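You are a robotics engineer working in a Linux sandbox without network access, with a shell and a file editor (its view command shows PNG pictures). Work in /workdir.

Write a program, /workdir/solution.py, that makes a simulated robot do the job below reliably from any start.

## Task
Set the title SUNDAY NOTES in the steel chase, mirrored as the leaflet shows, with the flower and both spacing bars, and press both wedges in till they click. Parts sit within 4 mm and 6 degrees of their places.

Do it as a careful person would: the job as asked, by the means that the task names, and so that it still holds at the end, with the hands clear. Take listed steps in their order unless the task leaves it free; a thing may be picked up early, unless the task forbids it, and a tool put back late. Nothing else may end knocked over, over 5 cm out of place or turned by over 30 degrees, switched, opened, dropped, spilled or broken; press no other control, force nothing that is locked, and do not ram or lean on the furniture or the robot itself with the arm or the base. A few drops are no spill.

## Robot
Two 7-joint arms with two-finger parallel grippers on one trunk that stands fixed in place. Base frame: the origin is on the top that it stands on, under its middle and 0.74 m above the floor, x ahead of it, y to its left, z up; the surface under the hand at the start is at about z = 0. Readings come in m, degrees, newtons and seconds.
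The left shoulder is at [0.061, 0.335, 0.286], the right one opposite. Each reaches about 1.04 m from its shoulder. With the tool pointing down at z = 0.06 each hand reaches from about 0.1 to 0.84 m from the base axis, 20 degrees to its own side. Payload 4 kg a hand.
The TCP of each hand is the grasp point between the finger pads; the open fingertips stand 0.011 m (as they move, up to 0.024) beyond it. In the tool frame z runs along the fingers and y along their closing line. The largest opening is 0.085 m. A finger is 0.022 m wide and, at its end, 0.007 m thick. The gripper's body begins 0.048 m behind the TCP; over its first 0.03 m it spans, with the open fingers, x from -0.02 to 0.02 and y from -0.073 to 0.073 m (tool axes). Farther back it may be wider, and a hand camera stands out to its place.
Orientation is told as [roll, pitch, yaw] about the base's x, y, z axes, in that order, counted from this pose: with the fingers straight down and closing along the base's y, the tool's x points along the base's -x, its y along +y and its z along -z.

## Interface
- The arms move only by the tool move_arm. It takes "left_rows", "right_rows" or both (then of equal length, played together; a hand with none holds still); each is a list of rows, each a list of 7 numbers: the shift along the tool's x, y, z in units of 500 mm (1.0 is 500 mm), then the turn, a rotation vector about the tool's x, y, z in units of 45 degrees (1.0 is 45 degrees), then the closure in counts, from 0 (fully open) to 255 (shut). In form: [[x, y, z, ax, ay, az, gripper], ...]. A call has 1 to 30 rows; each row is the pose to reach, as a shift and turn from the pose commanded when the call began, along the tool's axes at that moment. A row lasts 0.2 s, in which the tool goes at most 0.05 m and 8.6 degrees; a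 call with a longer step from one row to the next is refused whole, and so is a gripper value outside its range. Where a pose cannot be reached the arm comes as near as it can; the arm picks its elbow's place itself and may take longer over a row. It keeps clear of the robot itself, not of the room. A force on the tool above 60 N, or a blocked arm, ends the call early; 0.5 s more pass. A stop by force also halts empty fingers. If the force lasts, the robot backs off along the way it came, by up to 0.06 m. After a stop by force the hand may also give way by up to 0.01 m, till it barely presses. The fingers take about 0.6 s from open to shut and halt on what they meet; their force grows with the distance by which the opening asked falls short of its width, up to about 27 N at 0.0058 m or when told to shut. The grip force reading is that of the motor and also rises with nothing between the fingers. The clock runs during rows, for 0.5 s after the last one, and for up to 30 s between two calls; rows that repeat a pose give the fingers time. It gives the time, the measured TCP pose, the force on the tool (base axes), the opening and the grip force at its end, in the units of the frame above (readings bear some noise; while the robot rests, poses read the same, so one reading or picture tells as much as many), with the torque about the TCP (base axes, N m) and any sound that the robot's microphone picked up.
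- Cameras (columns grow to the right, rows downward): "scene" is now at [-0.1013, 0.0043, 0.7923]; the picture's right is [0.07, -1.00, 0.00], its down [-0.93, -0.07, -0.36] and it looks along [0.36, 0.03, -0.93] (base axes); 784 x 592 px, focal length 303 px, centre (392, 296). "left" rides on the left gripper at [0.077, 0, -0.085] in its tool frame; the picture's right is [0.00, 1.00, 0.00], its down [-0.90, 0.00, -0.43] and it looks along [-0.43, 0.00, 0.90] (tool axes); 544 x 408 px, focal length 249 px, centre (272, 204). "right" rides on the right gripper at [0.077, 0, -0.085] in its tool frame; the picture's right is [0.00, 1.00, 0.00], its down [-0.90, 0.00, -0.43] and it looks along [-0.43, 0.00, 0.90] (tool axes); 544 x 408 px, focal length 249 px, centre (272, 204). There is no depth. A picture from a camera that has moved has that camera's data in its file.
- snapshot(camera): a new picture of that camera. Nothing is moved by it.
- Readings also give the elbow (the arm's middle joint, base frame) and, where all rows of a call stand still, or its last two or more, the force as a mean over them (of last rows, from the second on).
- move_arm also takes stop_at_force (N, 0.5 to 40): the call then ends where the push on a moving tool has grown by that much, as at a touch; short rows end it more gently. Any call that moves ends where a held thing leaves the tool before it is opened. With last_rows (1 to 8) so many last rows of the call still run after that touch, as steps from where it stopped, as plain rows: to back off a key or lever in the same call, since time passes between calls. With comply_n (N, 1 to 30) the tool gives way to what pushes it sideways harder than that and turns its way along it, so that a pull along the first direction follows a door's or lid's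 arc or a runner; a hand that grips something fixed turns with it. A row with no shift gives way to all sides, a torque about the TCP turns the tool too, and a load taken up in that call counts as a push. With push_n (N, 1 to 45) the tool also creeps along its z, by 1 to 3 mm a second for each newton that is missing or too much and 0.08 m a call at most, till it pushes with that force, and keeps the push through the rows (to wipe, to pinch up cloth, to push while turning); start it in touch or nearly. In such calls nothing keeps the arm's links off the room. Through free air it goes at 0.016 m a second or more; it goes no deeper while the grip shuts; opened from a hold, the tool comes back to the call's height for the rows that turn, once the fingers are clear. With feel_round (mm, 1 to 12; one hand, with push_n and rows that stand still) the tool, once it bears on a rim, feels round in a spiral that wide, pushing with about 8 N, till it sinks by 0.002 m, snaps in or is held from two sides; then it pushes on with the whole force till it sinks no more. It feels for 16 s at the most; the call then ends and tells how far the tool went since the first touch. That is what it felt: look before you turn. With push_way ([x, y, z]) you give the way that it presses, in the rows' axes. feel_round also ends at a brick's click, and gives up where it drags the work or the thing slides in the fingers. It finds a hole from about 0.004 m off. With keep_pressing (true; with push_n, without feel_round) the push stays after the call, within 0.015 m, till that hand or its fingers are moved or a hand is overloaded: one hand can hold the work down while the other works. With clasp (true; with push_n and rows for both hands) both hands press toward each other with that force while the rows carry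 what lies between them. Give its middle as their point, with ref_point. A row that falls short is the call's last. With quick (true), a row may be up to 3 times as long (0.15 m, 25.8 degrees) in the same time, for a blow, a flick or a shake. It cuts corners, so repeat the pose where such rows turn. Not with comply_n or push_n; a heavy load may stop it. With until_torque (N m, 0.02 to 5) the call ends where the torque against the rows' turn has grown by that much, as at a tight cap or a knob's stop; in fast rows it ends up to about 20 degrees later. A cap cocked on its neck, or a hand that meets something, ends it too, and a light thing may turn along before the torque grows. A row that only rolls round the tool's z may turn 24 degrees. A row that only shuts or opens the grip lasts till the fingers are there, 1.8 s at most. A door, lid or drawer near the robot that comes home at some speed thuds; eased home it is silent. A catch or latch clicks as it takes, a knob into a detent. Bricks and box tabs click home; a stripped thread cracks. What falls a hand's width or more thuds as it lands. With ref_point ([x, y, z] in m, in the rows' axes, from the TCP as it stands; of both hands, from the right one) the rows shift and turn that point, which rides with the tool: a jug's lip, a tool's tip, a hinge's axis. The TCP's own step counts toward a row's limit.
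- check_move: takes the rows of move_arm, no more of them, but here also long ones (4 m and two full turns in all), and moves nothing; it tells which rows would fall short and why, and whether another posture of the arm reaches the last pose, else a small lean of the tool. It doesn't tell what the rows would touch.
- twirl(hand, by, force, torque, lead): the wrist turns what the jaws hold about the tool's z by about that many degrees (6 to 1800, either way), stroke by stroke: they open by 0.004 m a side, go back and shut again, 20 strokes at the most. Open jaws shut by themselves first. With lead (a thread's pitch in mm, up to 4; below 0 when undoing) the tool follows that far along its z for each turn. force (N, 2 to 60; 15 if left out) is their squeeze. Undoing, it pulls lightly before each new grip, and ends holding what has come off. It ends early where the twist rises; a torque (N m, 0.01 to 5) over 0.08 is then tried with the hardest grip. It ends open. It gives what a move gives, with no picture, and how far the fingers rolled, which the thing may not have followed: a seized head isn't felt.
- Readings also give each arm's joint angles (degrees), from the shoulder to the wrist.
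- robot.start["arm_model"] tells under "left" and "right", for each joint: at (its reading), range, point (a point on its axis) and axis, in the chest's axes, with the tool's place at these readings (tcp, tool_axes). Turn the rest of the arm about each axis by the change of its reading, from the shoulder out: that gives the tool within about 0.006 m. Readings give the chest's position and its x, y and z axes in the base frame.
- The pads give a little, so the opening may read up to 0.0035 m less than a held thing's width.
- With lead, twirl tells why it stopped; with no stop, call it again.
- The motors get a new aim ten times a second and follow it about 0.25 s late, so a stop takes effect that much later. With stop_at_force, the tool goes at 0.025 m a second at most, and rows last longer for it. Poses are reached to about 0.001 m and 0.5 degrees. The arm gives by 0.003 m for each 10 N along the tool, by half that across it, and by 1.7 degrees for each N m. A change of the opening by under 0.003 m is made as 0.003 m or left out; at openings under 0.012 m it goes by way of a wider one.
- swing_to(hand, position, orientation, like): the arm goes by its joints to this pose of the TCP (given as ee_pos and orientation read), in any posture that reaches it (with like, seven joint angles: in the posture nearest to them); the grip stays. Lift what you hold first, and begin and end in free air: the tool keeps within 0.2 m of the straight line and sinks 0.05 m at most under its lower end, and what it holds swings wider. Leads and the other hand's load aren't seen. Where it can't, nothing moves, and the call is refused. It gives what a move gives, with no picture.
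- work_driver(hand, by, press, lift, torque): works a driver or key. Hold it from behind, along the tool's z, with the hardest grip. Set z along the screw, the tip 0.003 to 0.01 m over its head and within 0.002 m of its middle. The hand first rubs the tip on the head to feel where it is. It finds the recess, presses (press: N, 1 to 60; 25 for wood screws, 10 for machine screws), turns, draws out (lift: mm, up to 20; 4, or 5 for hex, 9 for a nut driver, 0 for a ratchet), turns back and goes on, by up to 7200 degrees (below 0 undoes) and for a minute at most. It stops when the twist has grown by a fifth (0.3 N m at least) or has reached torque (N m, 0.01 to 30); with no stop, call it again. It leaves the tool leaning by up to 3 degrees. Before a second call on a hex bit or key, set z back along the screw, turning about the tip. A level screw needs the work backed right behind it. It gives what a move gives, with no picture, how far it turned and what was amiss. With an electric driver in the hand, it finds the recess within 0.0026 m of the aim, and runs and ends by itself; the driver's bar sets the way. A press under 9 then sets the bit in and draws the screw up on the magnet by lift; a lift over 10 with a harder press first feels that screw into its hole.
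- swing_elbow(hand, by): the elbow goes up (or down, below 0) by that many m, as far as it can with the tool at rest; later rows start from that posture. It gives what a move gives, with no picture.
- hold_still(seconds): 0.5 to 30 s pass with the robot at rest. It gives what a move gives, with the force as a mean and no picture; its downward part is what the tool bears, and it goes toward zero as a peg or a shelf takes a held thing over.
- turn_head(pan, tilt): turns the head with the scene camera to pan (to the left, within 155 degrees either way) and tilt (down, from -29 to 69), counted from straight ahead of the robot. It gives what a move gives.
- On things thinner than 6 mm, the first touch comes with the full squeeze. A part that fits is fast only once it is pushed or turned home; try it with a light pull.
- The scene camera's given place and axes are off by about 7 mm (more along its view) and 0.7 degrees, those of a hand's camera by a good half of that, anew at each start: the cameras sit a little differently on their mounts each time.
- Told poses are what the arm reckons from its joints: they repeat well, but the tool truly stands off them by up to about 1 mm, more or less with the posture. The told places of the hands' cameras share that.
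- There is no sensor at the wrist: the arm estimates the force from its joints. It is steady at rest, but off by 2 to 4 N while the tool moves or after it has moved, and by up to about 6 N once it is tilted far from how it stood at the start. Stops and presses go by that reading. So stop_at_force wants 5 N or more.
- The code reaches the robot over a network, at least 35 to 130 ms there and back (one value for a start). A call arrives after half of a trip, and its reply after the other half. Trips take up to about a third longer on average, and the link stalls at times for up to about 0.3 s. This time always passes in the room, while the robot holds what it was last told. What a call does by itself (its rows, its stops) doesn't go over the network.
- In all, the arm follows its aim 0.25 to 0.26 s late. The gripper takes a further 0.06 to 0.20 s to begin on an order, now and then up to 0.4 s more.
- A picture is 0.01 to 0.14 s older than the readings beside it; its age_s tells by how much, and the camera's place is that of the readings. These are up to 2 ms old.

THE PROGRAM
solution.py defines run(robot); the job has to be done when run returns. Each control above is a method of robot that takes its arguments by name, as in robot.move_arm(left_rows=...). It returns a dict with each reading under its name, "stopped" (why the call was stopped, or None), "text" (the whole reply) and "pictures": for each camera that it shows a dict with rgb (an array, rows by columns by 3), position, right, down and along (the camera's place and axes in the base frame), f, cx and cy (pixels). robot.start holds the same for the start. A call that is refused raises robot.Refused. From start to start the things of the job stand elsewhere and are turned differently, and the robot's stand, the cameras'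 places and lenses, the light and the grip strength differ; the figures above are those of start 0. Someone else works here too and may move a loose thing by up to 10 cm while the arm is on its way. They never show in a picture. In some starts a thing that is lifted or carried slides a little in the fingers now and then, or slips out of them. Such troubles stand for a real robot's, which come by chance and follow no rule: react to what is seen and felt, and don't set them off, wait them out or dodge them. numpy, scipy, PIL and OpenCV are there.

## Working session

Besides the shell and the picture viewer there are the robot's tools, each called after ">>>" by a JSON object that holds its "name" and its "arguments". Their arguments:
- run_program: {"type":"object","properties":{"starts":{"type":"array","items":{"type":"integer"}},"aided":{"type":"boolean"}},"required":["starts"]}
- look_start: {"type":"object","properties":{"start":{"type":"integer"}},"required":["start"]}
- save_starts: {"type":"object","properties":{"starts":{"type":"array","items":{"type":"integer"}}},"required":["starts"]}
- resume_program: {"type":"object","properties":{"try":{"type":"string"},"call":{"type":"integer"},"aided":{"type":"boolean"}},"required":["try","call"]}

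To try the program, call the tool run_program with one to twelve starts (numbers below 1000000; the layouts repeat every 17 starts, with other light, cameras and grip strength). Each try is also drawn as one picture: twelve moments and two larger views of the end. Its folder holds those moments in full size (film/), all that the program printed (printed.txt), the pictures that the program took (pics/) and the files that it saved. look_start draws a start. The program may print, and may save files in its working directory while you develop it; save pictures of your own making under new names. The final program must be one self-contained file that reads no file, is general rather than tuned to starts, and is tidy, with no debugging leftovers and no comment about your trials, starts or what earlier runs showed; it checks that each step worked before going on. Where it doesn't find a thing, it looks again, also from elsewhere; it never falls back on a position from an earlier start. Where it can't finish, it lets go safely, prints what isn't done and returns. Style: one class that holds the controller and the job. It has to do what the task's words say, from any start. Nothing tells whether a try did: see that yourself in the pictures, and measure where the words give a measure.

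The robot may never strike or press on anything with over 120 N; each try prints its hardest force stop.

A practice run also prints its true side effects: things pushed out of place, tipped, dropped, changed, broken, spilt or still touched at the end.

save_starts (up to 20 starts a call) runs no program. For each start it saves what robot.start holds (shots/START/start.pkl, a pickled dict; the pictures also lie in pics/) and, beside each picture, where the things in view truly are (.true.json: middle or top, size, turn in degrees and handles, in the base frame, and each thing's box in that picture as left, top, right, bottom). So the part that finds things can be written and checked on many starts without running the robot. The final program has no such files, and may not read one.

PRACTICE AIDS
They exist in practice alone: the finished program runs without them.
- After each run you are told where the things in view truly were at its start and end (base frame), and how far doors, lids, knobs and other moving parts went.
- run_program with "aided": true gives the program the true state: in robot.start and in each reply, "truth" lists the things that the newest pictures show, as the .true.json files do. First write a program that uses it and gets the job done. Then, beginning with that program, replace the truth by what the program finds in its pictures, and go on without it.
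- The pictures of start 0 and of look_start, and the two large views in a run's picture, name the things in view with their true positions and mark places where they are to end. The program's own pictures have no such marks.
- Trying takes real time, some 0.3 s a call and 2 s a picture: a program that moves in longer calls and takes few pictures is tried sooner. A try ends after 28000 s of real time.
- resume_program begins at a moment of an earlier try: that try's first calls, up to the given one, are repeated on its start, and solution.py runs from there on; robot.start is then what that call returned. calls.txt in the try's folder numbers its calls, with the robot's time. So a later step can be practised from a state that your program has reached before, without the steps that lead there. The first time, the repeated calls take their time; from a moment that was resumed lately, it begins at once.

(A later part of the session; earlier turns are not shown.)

View /workdir/dev/m1.png

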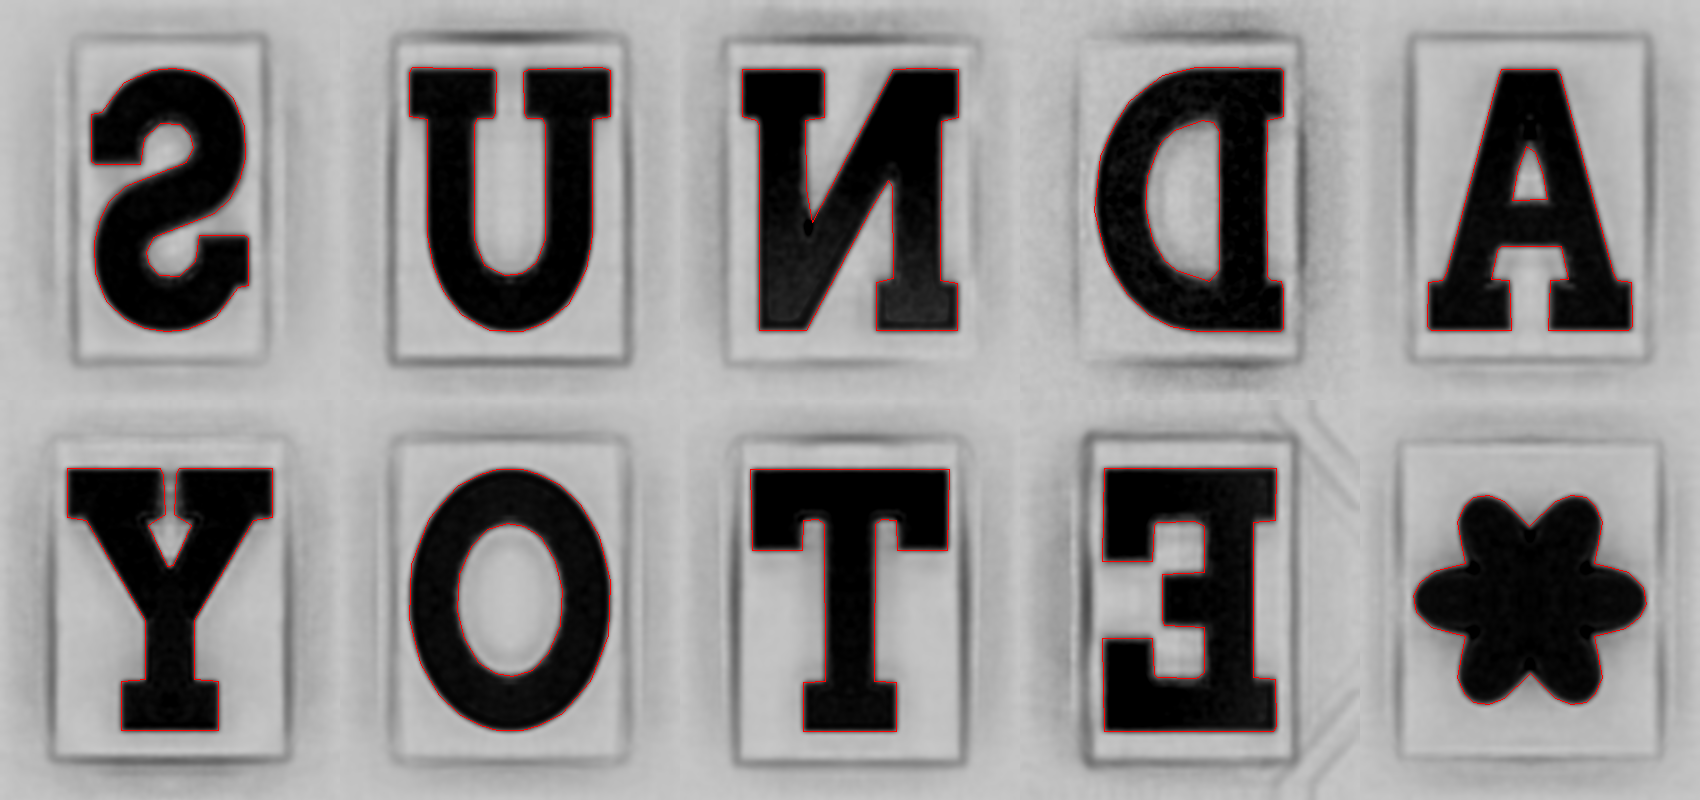

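View /workdir/dev/m2.png

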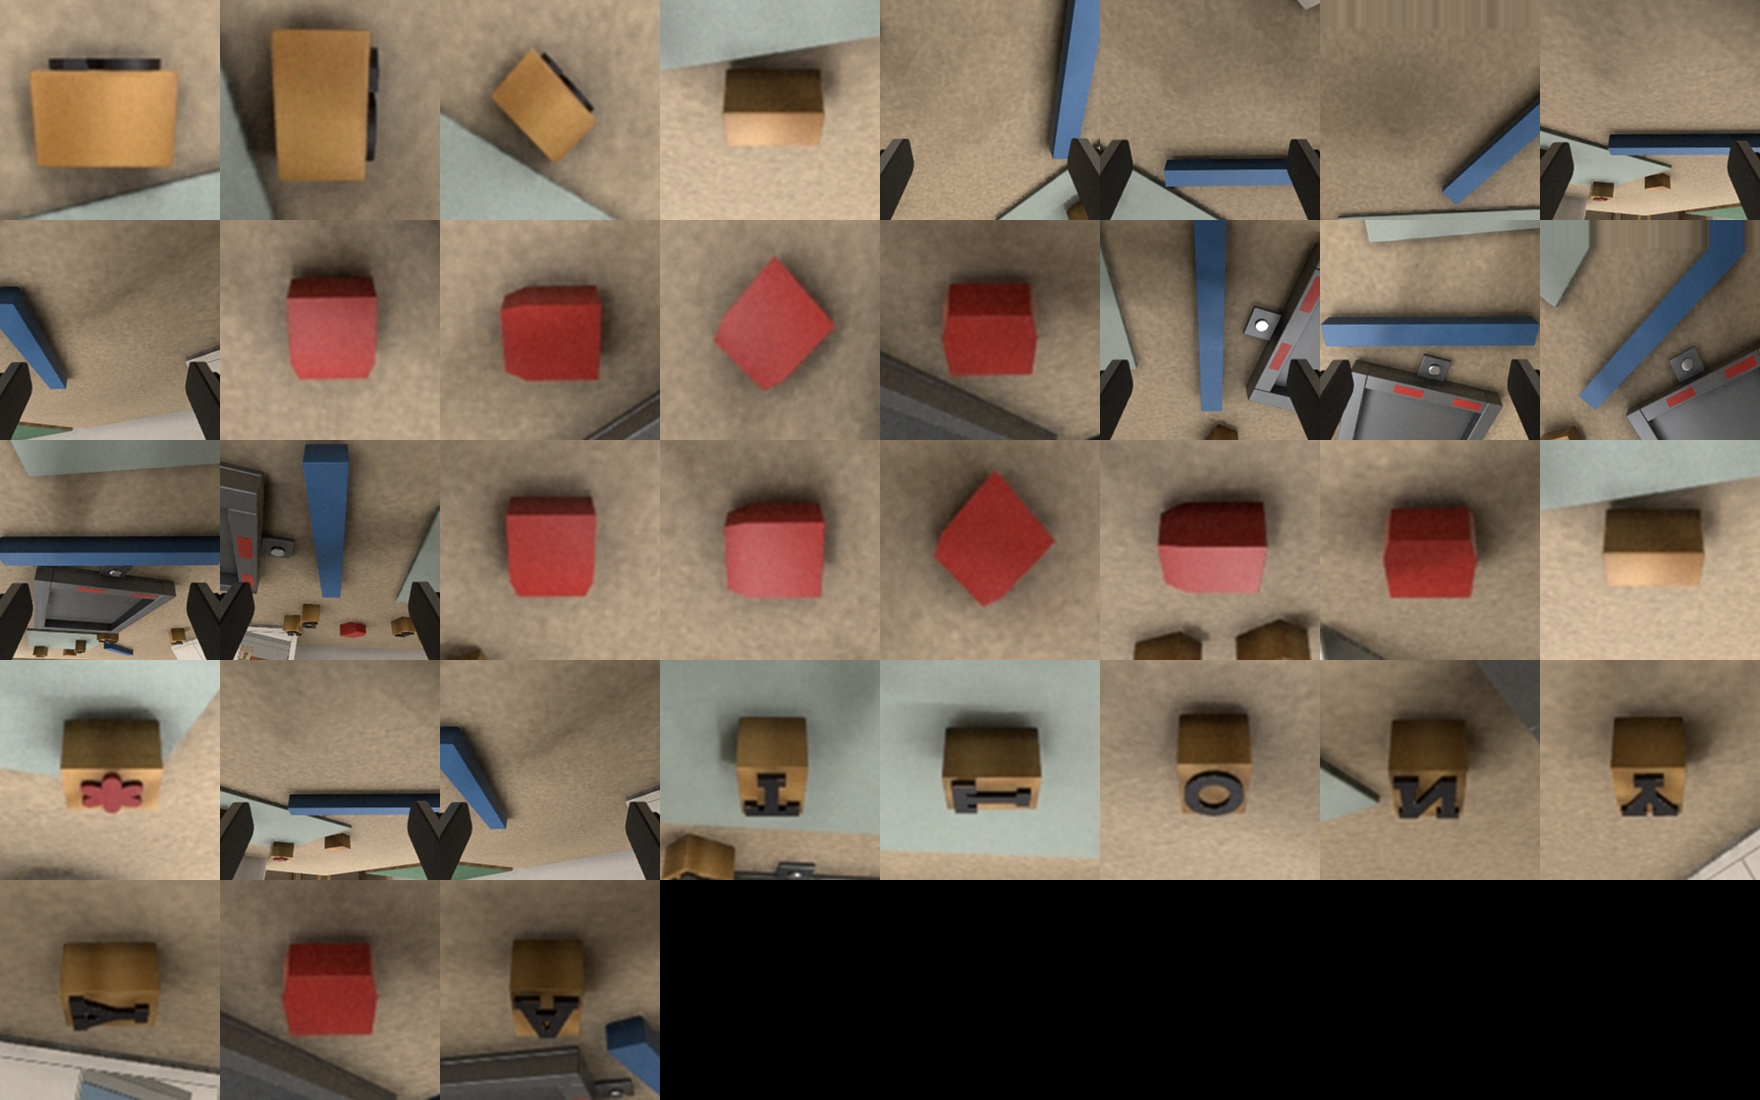

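```bash
cd /workdir && ls . src dev && cat src/a_head.py && cut -c1-200 src/a_headglyphs.py
```

```text
.:
dev
pics
runs
shots
solution.py
src
start0

dev:
base.py
build.py
chasefit.pkl
collect.py
fitchase.py
fitgrip.py
glyphimg.pkl
glyphs.py
glyphs2.py
grip.pkl
kin0.py
kin1.py
lib.py
m1.png
m2.png
m3.png
mock.py
mont.py
scenes0.png
scenes1.png
scenes2.png
t1.py
t2.py
t3.py
t4.py
t5.py
t6.py
v2.py
v3.py
view.py

src:
a_head.py
a_headglyphs.py
b_geom.py
d_vision.py
e_class.py
f_see.py
"""Sets SUNDAY NOTES in the chase, step by step as the leaflet shows, and locks it with both wedges.

Lengths are in metres, angles in degrees, poses are 4 x 4 matrices in the base frame. The chase's own frame lies on
the table under its middle: x points away from the red marks, y towards the leaflet. A part that sits in its place has
the same axes as the chase.
"""
from itertools import islice
from types import SimpleNamespace as Record

import cv2
import numpy as np
from numpy.linalg import inv, norm
from scipy.ndimage import map_coordinates
from scipy.spatial.transform import Rotation

HANDS = ('left', 'right')

# The robot.
UPPER_ARM, FOREARM, WRIST_LENGTH, FINGER_LINK, FULL_OPENING = 0.4208, 0.3143, 0.3095, 0.0572, 0.0853
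LIMIT_MARGIN = (8, 4, 8, 6, 8, 3, 9)
FINGERS_DOWN = np.diag([-1.0, 1.0, -1.0, 1.0])
CAMERA_MOUNT = np.array([[0, -0.90279, -0.43009, 0.077], [1, 0, 0, 0], [0, -0.43009, 0.90279, -0.085], [0, 0, 0, 1]])
# Edges of one half of the open gripper that its camera sees (tool frame).
GRIPPER_EDGES = 1e-3 * np.array([
    [(10.79, 42.61, 7.94), (10.79, 48.49, 8.05)], [(-6.43, 42.5, 10), (6.73, 42.5, 10.04)],
    [(-10.03, 42.5, -19.43), (-9.97, 42.5, 6.2)], [(7.89, 55.67, -10.02), (7.98, 55.69, -22.21)],
    [(11.29, 8.19, -49.4), (11.35, 14.27, -49.43)], [(10.89, 0.62, -51.12), (10.91, 6.58, -49.53)],
    [(14.13, 26, -53.46), (13.63, 31.92, -46.5)], [(8.08, 61.25, -32.36), (8.07, 65.98, -34.09)],
    [(12.05, 74.48, -39.44), (13.47, 72.44, -45.9)]])

# The chase, and the table that it is screwed to (chase frame).
POCKET, OUTSIDE, RIM, FLOOR = (0.0771, 0.05075), (0.0907, 0.0644), 0.016, 0.004
RED_MARKS = (((-0.0883, 0.0225), (-0.0801, 0.0467)), ((-0.0883, -0.0279), (-0.0801, -0.0037)))
TABLE = ((-0.72, -0.37), (0.73, 0.475))
LEAFLET_WIDTH, LEAFLET_LENGTH, LEAFLET_LEAN = 0.422, 0.308, 27

# Colours: mixes of the logarithms of red, green and blue, each relative to the table's colour.
TONES = {'light': (0.3, 0.5, 0.2), 'dark': (-0.3, -0.5, -0.2), 'red': (1, -1, 0), 'wood': (1, 0, -1),
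         'blue': (-1, 0, 1), 'paper': (-1.5, 0.5, 2)}

# The parts; '*' is the flower.
ROWS = ('SUNDAY', 'NOTES*')
WIDTHS = {'S': 19, 'U': 23, 'N': 25, 'D': 22, 'A': 23, 'Y': 23, 'O': 23, 'T': 22, 'E': 20, '*': 26}
HALF_SIZES = {kind: 0.0005 * np.array(size) for kind, size in
              [*((kind, (width, 32, 23)) for kind, width in WIDTHS.items()),
               ('block', (22.5, 32, 23)), ('bar', (153, 18, 14)), ('wedge', (18, 30, 34))]}
RELIEF, CHAMFER = 0.0025, (0.003, 0.003, 0.008)

BOARD = 0.005
CARRY_HEIGHT = 0.052
PARKED = np.array([0, 5, 0, 62, 0, 110, 0])

# Outlines of the raised signs as seen from above, in tenths of a millimetre; holes follow after a slash.
OUTLINES = {
    'S': '4,132 -18,130 -45,117 -68,87 -79,86 -79,77 -79,38 -74,35 -29,35 -26,62 -9,76 11,75 21,64 24,52 16,38 -45,14 '
         '-60,-2 -70,-19 -76,-42 -75,-73 -63,-102 -44,-120 -24,-129 -4,-132 18,-130 45,-117 68,-87 79,-86 79,-77 '
         '79,-38 74,-35 29,-35 26,-62 9,-76 -11,-75 -21,-64 -24,-52 -16,-38 45,-14 60,2 70,19 76,42 75,73 63,102 '
         '44,120 24,129',
    'U': '-97,132 -101,126 -101,83 -83,80 -83,-35 -77,-66 -66,-91 -48,-114 -21,-130 12,-132 36,-123 59,-104 76,-69 '
         '83,-35 83,80 101,83 101,129 92,132 18,131 14,128 15,86 17,81 32,81 35,74 35,-40 27,-63 12,-73 -5,-76 -26,-66 '
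         '-35,-40 -35,74 -32,81 -17,81 -15,86 -14,128 -18,131',
    'N': '109,130 68,131 43,130 -38,-23 -44,11 -44,80 -25,83 -25,126 -30,131 -108,131 -108,83 -93,79 -91,74 -91,-131 '
         '-44,-131 21,-9 39,20 43,14 43,-78 26,-82 26,-131 108,-131 108,-84 91,-81 91,79 109,83',
    'D': '-27,124 -60,98 -76,74 -90,43 -96,-11 -83,-63 -62,-95 -41,-114 -19,-127 8,-132 90,-132 94,-128 94,-90 92,-82 '
         '81,-81 77,-77 76,15 77,79 94,83 94,128 90,132 7,132 / 12,80 23,78 29,69 29,-70 19,-82 -14,-71 -26,-60 '
         '-37,-40 -45,-8 -42,23 -30,57 -15,70',
    'A': '-28,131 -35,108 -84,-73 -88,-80 -101,-83 -102,-127 -98,-131 -19,-131 -20,-81 -39,-79 -32,-50 -29,-47 31,-47 '
         '39,-79 20,-81 19,-131 98,-131 102,-127 101,-83 88,-80 84,-73 30,126 27,131 / -3,53 6,48 14,25 17,0 -18,-1 '
         '-13,28',
    'Y': '-103,131 -103,83 -84,80 -25,-21 -25,-80 -49,-81 -49,-131 49,-131 49,-81 25,-80 25,-21 84,79 103,82 103,131 '
         '10,132 6,126 4,86 21,74 3,34 -3,33 -22,74 -4,86 -6,126 -10,132',
    'O': '-12,131 -30,126 -53,114 -81,82 -98,35 -101,-19 -90,-63 -70,-95 -50,-115 -30,-126 -12,-131 12,-131 30,-126 '
         '53,-114 81,-82 98,-35 101,19 90,63 70,95 50,115 30,126 12,131 / -3,77 14,74 31,63 46,39 53,10 51,-25 38,-53 '
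         '22,-70 3,-77 -14,-74 -31,-63 -46,-39 -53,-10 -51,25 -38,53 -22,70',
    'T': '-99,131 -97,49 -48,49 -47,80 -31,80 -26,75 -24,-81 -47,-83 -47,-132 47,-132 47,-83 24,-81 26,75 31,80 47,80 '
         '48,49 97,49 99,131',
    'E': '-85,132 -87,38 -38,38 -35,75 -33,77 5,79 14,74 14,28 -28,26 -28,-20 -25,-26 14,-27 14,-72 7,-79 -33,-77 '
         '-35,-75 -38,-38 -87,-38 -85,-132 84,-132 86,-126 86,-80 64,-78 64,78 85,80 87,132',
    '*': '-56,102 -66,94 -72,78 -65,36 -95,28 -110,18 -117,4 -114,-13 -98,-27 -65,-37 -72,-78 -66,-94 -56,-102 '
         '-42,-105 -26,-98 0,-74 26,-98 42,-105 56,-102 66,-94 72,-78 65,-36 95,-28 110,-18 117,-4 114,13 98,27 65,37 '
         '72,78 66,94 56,102 42,105 26,98 0,74 -26,98 -42,105',
}
```

```bash
cd /workdir && cat src/b_geom.py src/d_vision.py
```

```text
# ---------------------------------------------------------------- geometry

def frame(rot=np.eye(3), at=(0.0, 0.0, 0.0)):
    """Poses as 4 x 4 matrices; both arguments may be stacks."""
    pose = np.zeros(np.broadcast_shapes(np.shape(rot)[:-2], np.shape(at)[:-1]) + (4, 4))
    pose[..., :3, :3], pose[..., :3, 3], pose[..., 3, 3] = rot, at, 1.0
    return pose


def shift(x=0.0, y=0.0, z=0.0):
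    return frame(at=(x, y, z))


def nudge(step):
    """The pose given by a shift and a rotation vector."""
    rot = Rotation.from_rotvec(step[..., 3:].reshape(-1, 3)).as_matrix()
    return frame(rot.reshape(step.shape[:-1] + (3, 3)), step[..., :3])


def turn(axis, degrees):
    return nudge(np.multiply.outer(np.radians(degrees), np.eye(6)[3 + 'xyz'.index(axis)]))


def offset(start, end):
    """Shift and rotation vector from one pose to another, in the axes of the first."""
    step = inv(start) @ end
    vector = Rotation.from_matrix(step[..., :3, :3].reshape(-1, 3, 3)).as_rotvec()
    return np.concatenate([step[..., :3, 3], vector.reshape(step.shape[:-2] + (3,))], -1)


def apart(first, second):
    """Distance (m) and angle (degrees) between two poses."""
    step = offset(first, second)
    return norm(step[..., :3], axis=-1), np.degrees(norm(step[..., 3:], axis=-1))


def mapped(pose, points):
    return np.asarray(points) @ np.swapaxes(pose[..., :3, :3], -1, -2) + pose[..., None, :3, 3]


def unit(vectors):
    return vectors / np.maximum(norm(vectors, axis=-1, keepdims=True), 1e-12)


def grid(*axes):
    return np.stack(np.meshgrid(*axes, indexing='ij'), -1).reshape(-1, len(axes))


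def between(start, end, count):
    """`count` even steps from one pose to another (stacks of poses give stacks of steps)."""
    shares = np.arange(1, count + 1)[:, None] / count
    return start[..., None, :, :] @ nudge(offset(start, end)[..., None, :] * shares)


def rod(start, end, radius):
    """A rod as a rounded box: (pose, half sizes, rounding)."""
    start, end = np.asarray(start), np.asarray(end)
    rot = Rotation.align_vectors([end - start], [(0, 0, 1)])[0].as_matrix()
    return frame(rot, (start + end) / 2), (0.0, 0.0, norm(end - start) / 2), radius


def gap(centres, radii, boxes):
    """Least distance between each set of spheres and a list of rounded boxes."""
    least = np.full(centres.shape[:-1], np.inf)
    for pose, half, rounding in boxes:
        beyond = np.abs((centres - pose[:3, 3]) @ pose[:3, :3]) - half
        distance = norm(np.maximum(beyond, 0), axis=-1) + np.minimum(beyond.max(-1), 0)
        least = np.minimum(least, distance - rounding)
    return (least - radii).min(-1)


# ---------------------------------------------------------------- arm and gripper

def arm_model(start, hand):
    told = start['arm_model'][hand]
    chest = frame(Rotation.from_matrix(np.transpose(start['chest axes'])).as_matrix(), start['chest position'])
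    axes = unit(np.array(told['axis'])) @ chest[:3, :3].T
    tool = frame(Rotation.from_matrix(np.transpose(told['tool_axes'])).as_matrix(), told['tcp'])
    limits = np.array(told['range']) + np.outer(LIMIT_MARGIN, (1, -1))
    return Record(at=np.array(told['at']), points=mapped(chest, told['point']), axes=axes, tool=chest @ tool,
                  cross=np.cross(np.eye(3), axes[:, None]), limits=limits, side=1 if hand == 'right' else -1)


def forward(arm, joints):
    """Tool poses and the joints' points and axes for (stacks of) joint angles."""
    angle = np.radians(joints - arm.at)[..., None, None]
    spin = np.eye(3) + np.sin(angle) * arm.cross + (1 - np.cos(angle)) * (arm.cross @ arm.cross)
    links = frame(spin, arm.points - (spin @ arm.points[..., None])[..., 0])
    for joint in range(1, 7):
        links[..., joint, :, :] = links[..., joint - 1, :, :] @ links[..., joint, :, :]
    points = (links[..., :3, :3] @ arm.points[..., None])[..., 0] + links[..., :3, 3]
    return links[..., 6, :, :] @ arm.tool, points, (links[..., :3, :3] @ arm.axes[..., None])[..., 0]


def track(arm, joints, paths):
    """Joint angles along tool paths, moving the joints least as the robot does, and which paths succeed."""
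    joints = np.broadcast_to(joints, (len(paths), 7))
    low, high = np.minimum(arm.limits[:, 0], joints - 1), np.maximum(arm.limits[:, 1], joints + 1)
    course, fine = [], np.ones(len(paths), bool)
    for goal in np.swapaxes(paths, 0, 1):
        for _ in range(3):
            tool, points, axes = forward(arm, joints)
            swing = np.cross(tool[:, :3, :3], goal[:, :3, :3], axis=1).sum(2) / 2
            error = np.concatenate([goal[:, :3, 3] - tool[:, :3, 3], swing], 1)
            jacobian = np.concatenate([np.cross(axes, tool[:, None, :3, 3] - points), axes], 2)
            damped = np.swapaxes(jacobian, 1, 2) @ jacobian + 1e-5 * np.eye(6)
            step = np.degrees(jacobian @ np.linalg.solve(damped, error[..., None]))[..., 0]
            joints = joints + step / np.maximum(1, np.abs(step).max(1, keepdims=True) / 20)
        fine &= (norm(error, axis=1) < 0.003) & ((joints > low) & (joints < high)).all(1)
        course.append(joints)
    return np.stack(course, 1), fine


def zyz(rot):
    """Both sets of z-y-z Euler angles (degrees) of a stack of rotations, along a new last but one axis."""
    angles = np.degrees(np.stack([np.arctan2(rot[..., 1, 2], rot[..., 0, 2]),
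                                  np.arccos(np.clip(rot[..., 2, 2], -1, 1)),
                                  np.arctan2(rot[..., 2, 1], -rot[..., 2, 0])], -1))
    return np.stack([angles, (angles * (1, -1, 1) + (360, 180, 360)) % 360 - 180], -2)


def postures(arm, goal):
    """Approximate joint angles for a tool pose, for several places of the elbow."""
    shoulder = arm.points[1]
    span = goal[:3, 3] - WRIST_LENGTH * goal[:3, 2] - shoulder
    length = norm(span)
    if not abs(UPPER_ARM - FOREARM) < length < UPPER_ARM + FOREARM:
        return np.zeros((0, 7))
    along = span / length
    sideways = unit(np.cross(along, (0, 0, 1)))
    ahead = (UPPER_ARM ** 2 - FOREARM ** 2 + length ** 2) / (2 * length)
    swivel = np.radians(np.arange(-60, 61, 15))[:, None]
    outward = np.cos(swivel) * np.cross(sideways, along) + np.sin(swivel) * sideways
    elbow = ahead * along + np.sqrt(UPPER_ARM ** 2 - ahead ** 2) * outward
    upper, lower = unit(elbow), unit(span - elbow)
    hinge = unit(np.cross(upper, lower))
    first = zyz(np.stack([np.cross(hinge, upper), hinge, upper], -1))
    last = zyz(np.stack([np.cross(hinge, lower), hinge, lower], -2) @ goal[:3, :3] * (-1, -1, 1))
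    bend = np.degrees(np.arccos(upper[0] @ lower[0]))
    joints = np.array([[*a, bend, *b] for i in range(len(swivel)) for a in first[i] for b in last[i]])
    joints[:, ::2] *= arm.side * np.array([1, -1, -1, -1])
    inside = ((joints > arm.limits[:, 0] + 2) & (joints < arm.limits[:, 1] - 2)).all(1)
    return joints[inside & (np.abs(joints[:, 2]) < 120)]


def arm_spheres(arm, joints):
    """Centres and radii of spheres that cover the outer upper arm and the forearm."""
    points = forward(arm, joints)[1][..., (1, 3, 5), :]
    weights = [(1 - t, t, 0) for t in (0.5, 0.67, 0.83)] + [(0, 1 - t, t) for t in np.linspace(0, 1, 6)]
    return np.array(weights) @ points, np.array([0.052] * 3 + [0.062] + [0.052] * 5)


def tip_reach(opening):
    """How far the fingertips stand beyond the TCP; they travel on an arc."""
    return 0.0241 - FINGER_LINK + np.sqrt(FINGER_LINK ** 2 - ((opening - 0.012) / 2) ** 2)


def hand_spheres(opening):
    """Centres (tool frame) and radii of spheres that cover fingers, gripper, camera and wrist."""
    tip, pad = tip_reach(opening), opening / 2
    half = [(x, pad + y, tip, 0) for x in (-0.011, 0, 0.011) for y in (0, 0.007)]
    half += [(x, pad + 0.0065, tip - z, 0.0065) for x in (-0.0055, 0.0055) for z in (0.012, 0.024, 0.036)]
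    half += [(0, pad + 0.018, tip - 0.052, 0.017), (0, 0.053, -0.058, 0.021), (0, 0.02, -0.066, 0.022),
             (-0.038, 0.014, -0.09, 0.018), (-0.038, 0.014, -0.115, 0.018), (0.058, 0.025, -0.155, 0.026),
             (0.08, 0.008, -0.097, 0.024)]
    spheres = half + [(x, -y, z, r) for x, y, z, r in half] + [(0.045, 0, -0.105, 0.022)]
    spheres += [(0, 0, -z, 0.043) for z in (0.1, 0.14, 0.18, 0.22)] + [(0, 0, -0.265, 0.05)]
    return np.array(spheres)[:, :3], np.array(spheres)[:, 3]


def other(hand):
    return HANDS[hand == 'left']


def effort(first, second):
    """How long the way between postures is, with 1 for a quarter turn of the shoulder."""
    return norm((first - second) * (1, 1, 1, 1, 1, 1, 0.5), axis=-1) / 90


def strain(arm, joints):
    """How awkward postures are: near the joints' ends, or with the arm twisted."""
    room = np.minimum(joints - arm.limits[:, 0], arm.limits[:, 1] - joints).min(-1)
    return np.maximum(0, 1 - room / 20) + (joints[..., 2] / 90) ** 2 + (joints[..., 4] / 120) ** 2


# ---------------------------------------------------------------- pictures

def make_view(picture):
    rot = Rotation.from_matrix(np.transpose([picture['right'], picture['down'], picture['along']])).as_matrix()
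    logs = np.log(cv2.GaussianBlur(picture['rgb'].astype(np.float32), (0, 0), 0.7) + 5)
    return Record(pose=frame(rot, picture['position']), f=picture['f'], logs=logs, cover=[], tones={},
                  centre=np.array([picture['cx'], picture['cy']]) - 0.5)


def tone(view, name):
    if name not in view.tones:
        view.tones[name] = view.logs @ np.float32(TONES[name])
    return view.tones[name]


def project(view, points):
    local = (points - view.pose[:3, 3]) @ view.pose[:3, :3]
    return local[..., :2] / np.maximum(local[..., 2:], 1e-3) * view.f + view.centre


def ground(view, pixels, height):
    """Where the rays through some pixels come down to a given height."""
    flat = (np.asarray(pixels) - view.centre) / view.f
    rays = flat @ view.pose[:3, :2].T + view.pose[:3, 2]
    return view.pose[:3, 3] + rays * (height - view.pose[2, 3]) / np.minimum(rays[..., 2:], -1e-3)


def sample(image, pixels):
    return map_coordinates(image, [pixels[..., 1], pixels[..., 0]], order=1, mode='nearest')


def visible(view, points, boxes=()):
    """Which points lie in the picture, hidden neither by the robot nor by one of the boxes."""
    pixels, eye = project(view, points), view.pose[:3, 3]
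    seen = ((pixels > 2) & (pixels < np.array(view.logs.shape[1::-1]) - 3)).all(-1)
    for pose, half, rounding in [*view.cover, *boxes]:
        start, ray = (eye - pose[:3, 3]) @ pose[:3, :3], (points - eye) @ pose[:3, :3] + 1e-12
        middle, width = -start / ray, np.add(half, rounding) / np.abs(ray)
        enter, leave = (middle - width).max(-1), (middle + width).min(-1)
        seen &= (enter > leave) | (enter > 0.995) | (leave < 0)
    return seen


def table_colour(view, points, boxes=()):
    """The commonest colour at some points of the table."""
    pixels = np.round(project(view, points[visible(view, points, boxes)])).astype(int)
    logs = view.logs[pixels[:, 1], pixels[:, 0]]
    hues = logs - logs.mean(1, keepdims=True)
    alike = norm(hues[:, None] - hues[::max(1, len(hues) // 100)], axis=2) < 0.05
    return np.median(logs[alike[:, alike.sum(0).argmax()]], 0)


def rectangle(low, high, height=0.0):
    return np.array([(low[0], low[1], height), (high[0], low[1], height),
                     (high[0], high[1], height), (low[0], high[1], height)])


def along(segments, spacing, margin=0.1):
    """Points and directions along line segments."""
    points, ways = [], []
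    for start, end in segments:
        count = max(1, int(round(norm(end - start) / spacing)))
        points.append(start + np.outer(margin + (1 - 2 * margin) * (np.arange(count) + 0.5) / count, end - start))
        ways.append(np.tile(unit(end - start), (count, 1)))
    return np.concatenate(points), np.concatenate(ways)


def around(corners, spacing):
    return along(zip(corners, np.roll(corners, -1, 0)), spacing)


def silhouette(view, pose, corners):
    """The corners of a convex body that bound it in a view, counter-clockwise as seen."""
    pixels = project(view, mapped(pose, corners)).astype(np.float32)
    return corners[cv2.convexHull(pixels, clockwise=True, returnPoints=False)[:, 0]]


def find_edges(view, pose, name, points, ways, reach):
    """For model points, the nearby picture edges where a tone is higher on the left: pixels, normals, strengths."""
    pixels = project(view, mapped(pose, points))
    tangents = unit(project(view, mapped(pose, points + 1e-4 * ways)) - pixels)
    normals = tangents[:, ::-1] * (1, -1)
    steps = np.arange(-reach - 1, reach + 1.01, 0.5)
    lines = pixels[:, None] + normals[:, None] * steps[:, None]
    profile = sum(sample(tone(view, name), lines + tangents[:, None] * side) for side in (-1, 0, 1)) / 3
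    if name in ('light', 'dark'):
        sign = 1 if name == 'light' else -1
        profile = sign * np.exp(sign * (profile - profile.mean(1, keepdims=True)))
    slope = profile[:, 2:] - profile[:, :-2]
    best = 1 + (slope * (1 - 0.3 * (steps[1:-1] / reach) ** 2))[:, 1:-1].argmax(1)
    before, peak, after = (slope[np.arange(len(best)), best + side] for side in (-1, 0, 1))
    found = steps[best + 1] + np.clip(0.25 * (before - after) / np.minimum(before - 2 * peak + after, -1e-6), -1, 1)
    return pixels + normals * found[:, None], normals, peak


def fit_edges(views, model, pose, sigma, reaches, boxes=(), prior=None):
    """Moves a model till its edges lie on those in the pictures.

    model(view, pose) lists (tone, points, directions); sigma tells how far the pose may stray from the prior, along
    and about the prior's axes. Returns the pose and the share of the points in sight that lie on an edge.
    """
    prior = pose if prior is None else prior
    for reach in reaches:
        sets, total = [], 0
        for view in views:
            for name, points, ways in model(view, pose):
                seen = visible(view, mapped(pose, points), boxes)
                pixels, normals, strength = find_edges(view, pose, name, points[seen], ways[seen], reach)
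                clear = strength > WEAKEST_EDGE
                sets.append((view, points[seen][clear], pixels[clear], normals[clear]))
                total += seen.sum()
        if total < 8:
            return pose, 0.0
        for _ in range(3):
            trials = np.concatenate([[pose], pose @ PROBES])
            misses = np.concatenate([((project(view, mapped(trials, points)) - pixels) * normals).sum(-1)
                                     for view, points, pixels, normals in sets], 1)
            strays = offset(prior, trials) / sigma
            weights = 1 / np.sqrt(1 + (misses[0] / max(0.5, reach / 4)) ** 2) / max(1.0, reach / 3)
            errors = np.concatenate([misses * weights, strays], 1)
            pose = pose @ nudge(-1e-5 * np.linalg.lstsq((errors[1:] - errors[0]).T, errors[0], rcond=None)[0])
    return pose, (np.abs(misses[0]) < 1.0).sum() / total


PROBES = nudge(1e-5 * np.eye(6))
WEAKEST_EDGE = 0.025


def camera_mount(view):
    """A hand camera's true place on the tool, from how it sees the open gripper."""
    points, ways = along(np.concatenate([GRIPPER_EDGES[:, ::-1], GRIPPER_EDGES * (1, -1, 1)]), 0.001)
    view = Record(**{**vars(view), 'pose': CAMERA_MOUNT, 'cover': []})
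    normals = unit(project(view, points + 1e-4 * ways) - project(view, points))[:, ::-1] * (3, -3)
    shifts = grid(*[np.arange(-0.0135, 0.014, 0.0015)] * 3)
    pixels = project(view, points[::2] + shifts[:, None])
    dark = cv2.GaussianBlur(tone(view, 'dark'), (0, 0), 1.3)
    contrast = np.clip(sample(dark, pixels + normals[::2]) - sample(dark, pixels - normals[::2]), -0.5, 0.7)
    pose, share = fit_edges([view], lambda *_: [('dark', points, ways)], shift(*shifts[contrast.mean(1).argmax()]),
                            np.array([0.005] * 3 + [0.006] * 3), (5, 3, 2, 2), prior=np.eye(4))
    return inv(pose) @ CAMERA_MOUNT, share


def chase_edges(view, pose):
    body = np.concatenate([rectangle(np.negative(OUTSIDE), OUTSIDE, height) for height in (0, RIM)])
    return [('blue', *around(silhouette(view, pose, body), 0.004)),
            ('dark', *around(rectangle(np.negative(POCKET), POCKET, RIM), 0.004)),
            *[('red', *around(rectangle(*mark, RIM), 0.004)) for mark in RED_MARKS]]


def find_chase(view):
    """The chase in a wide view: a dark grey rectangle on the table's colour, with red marks at one end."""
    places = grid(np.arange(-0.1, 1.0, 0.004), np.arange(-0.8, 0.8, 0.004), [0.01]).reshape(-1, 400, 3)
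    blue, light = (sample(tone(view, name), project(view, places)) for name in ('blue', 'light'))
    seen = visible(view, places)
    steel = np.float32(seen & (blue > 0.12) & (light < -0.2))
    table = np.float32(seen & (np.abs(blue) < 0.12) & (light > -0.5))
    patch = grid(*[np.arange(-32, 33) * 0.004] * 2, [0]).reshape(65, 65, 3)
    best = (0, None)
    for yaw in range(0, 180, 6):
        beyond = (np.abs(mapped(turn('z', -yaw), patch)[..., :2]) - OUTSIDE).max(-1)
        inner, outer = np.float32(beyond < 0), np.float32((beyond > 0.004) & (beyond < 0.02))
        score = cv2.filter2D(steel, -1, inner / inner.sum()) * cv2.filter2D(table, -1, outer / outer.sum())
        if score.max() > best[0]:
            best = score.max(), shift(*places.reshape(-1, 3)[score.argmax(), :2]) @ turn('z', yaw)
    if best[0] < 0.3:
        return None
    sigma = np.array([0.01, 0.01, 0.002, 0.003, 0.003, 0.1])
    fits = [fit_edges([view], chase_edges, best[1] @ turn('z', yaw), sigma, (3, 2))[0] for yaw in (0, 180)]
    marks = np.concatenate([around(rectangle(*mark, RIM), 0.004)[0] for mark in RED_MARKS])
    return max(fits, key=lambda pose: sample(tone(view, 'red'), project(view, mapped(pose, marks))).mean())


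def find_leaflet(view, chase):
    """The pose of the middle of the leaflet's lower edge; its y axis points behind the leaflet."""
    lean = turn('x', 90 - LEAFLET_LEAN)
    points, ways = around(mapped(lean, rectangle((-LEAFLET_WIDTH / 2, 0), (LEAFLET_WIDTH / 2, LEAFLET_LENGTH))), 0.02)
    inward = 0.008 * np.cross(lean[:3, 2], ways)
    guesses = grid(np.arange(-0.25, 0.25, 0.008), np.arange(0.1, 0.4, 0.008), [0], np.arange(-30, 31, 3))
    poses = chase @ frame(at=guesses[:, :3]) @ turn('z', guesses[:, 3])
    inside, outside = (sample(tone(view, 'paper'), project(view, mapped(poses, points + side * inward)))
                       for side in (1, -1))
    score = np.clip(inside - outside, -0.2, 0.4).mean(1)
    return fit_edges([view], lambda *_: [('paper', points, ways)], poses[score.argmax()],
                     np.array([0.02, 0.02, 0.002, 0.01, 0.01, 0.1]), (4, 3, 2))
```

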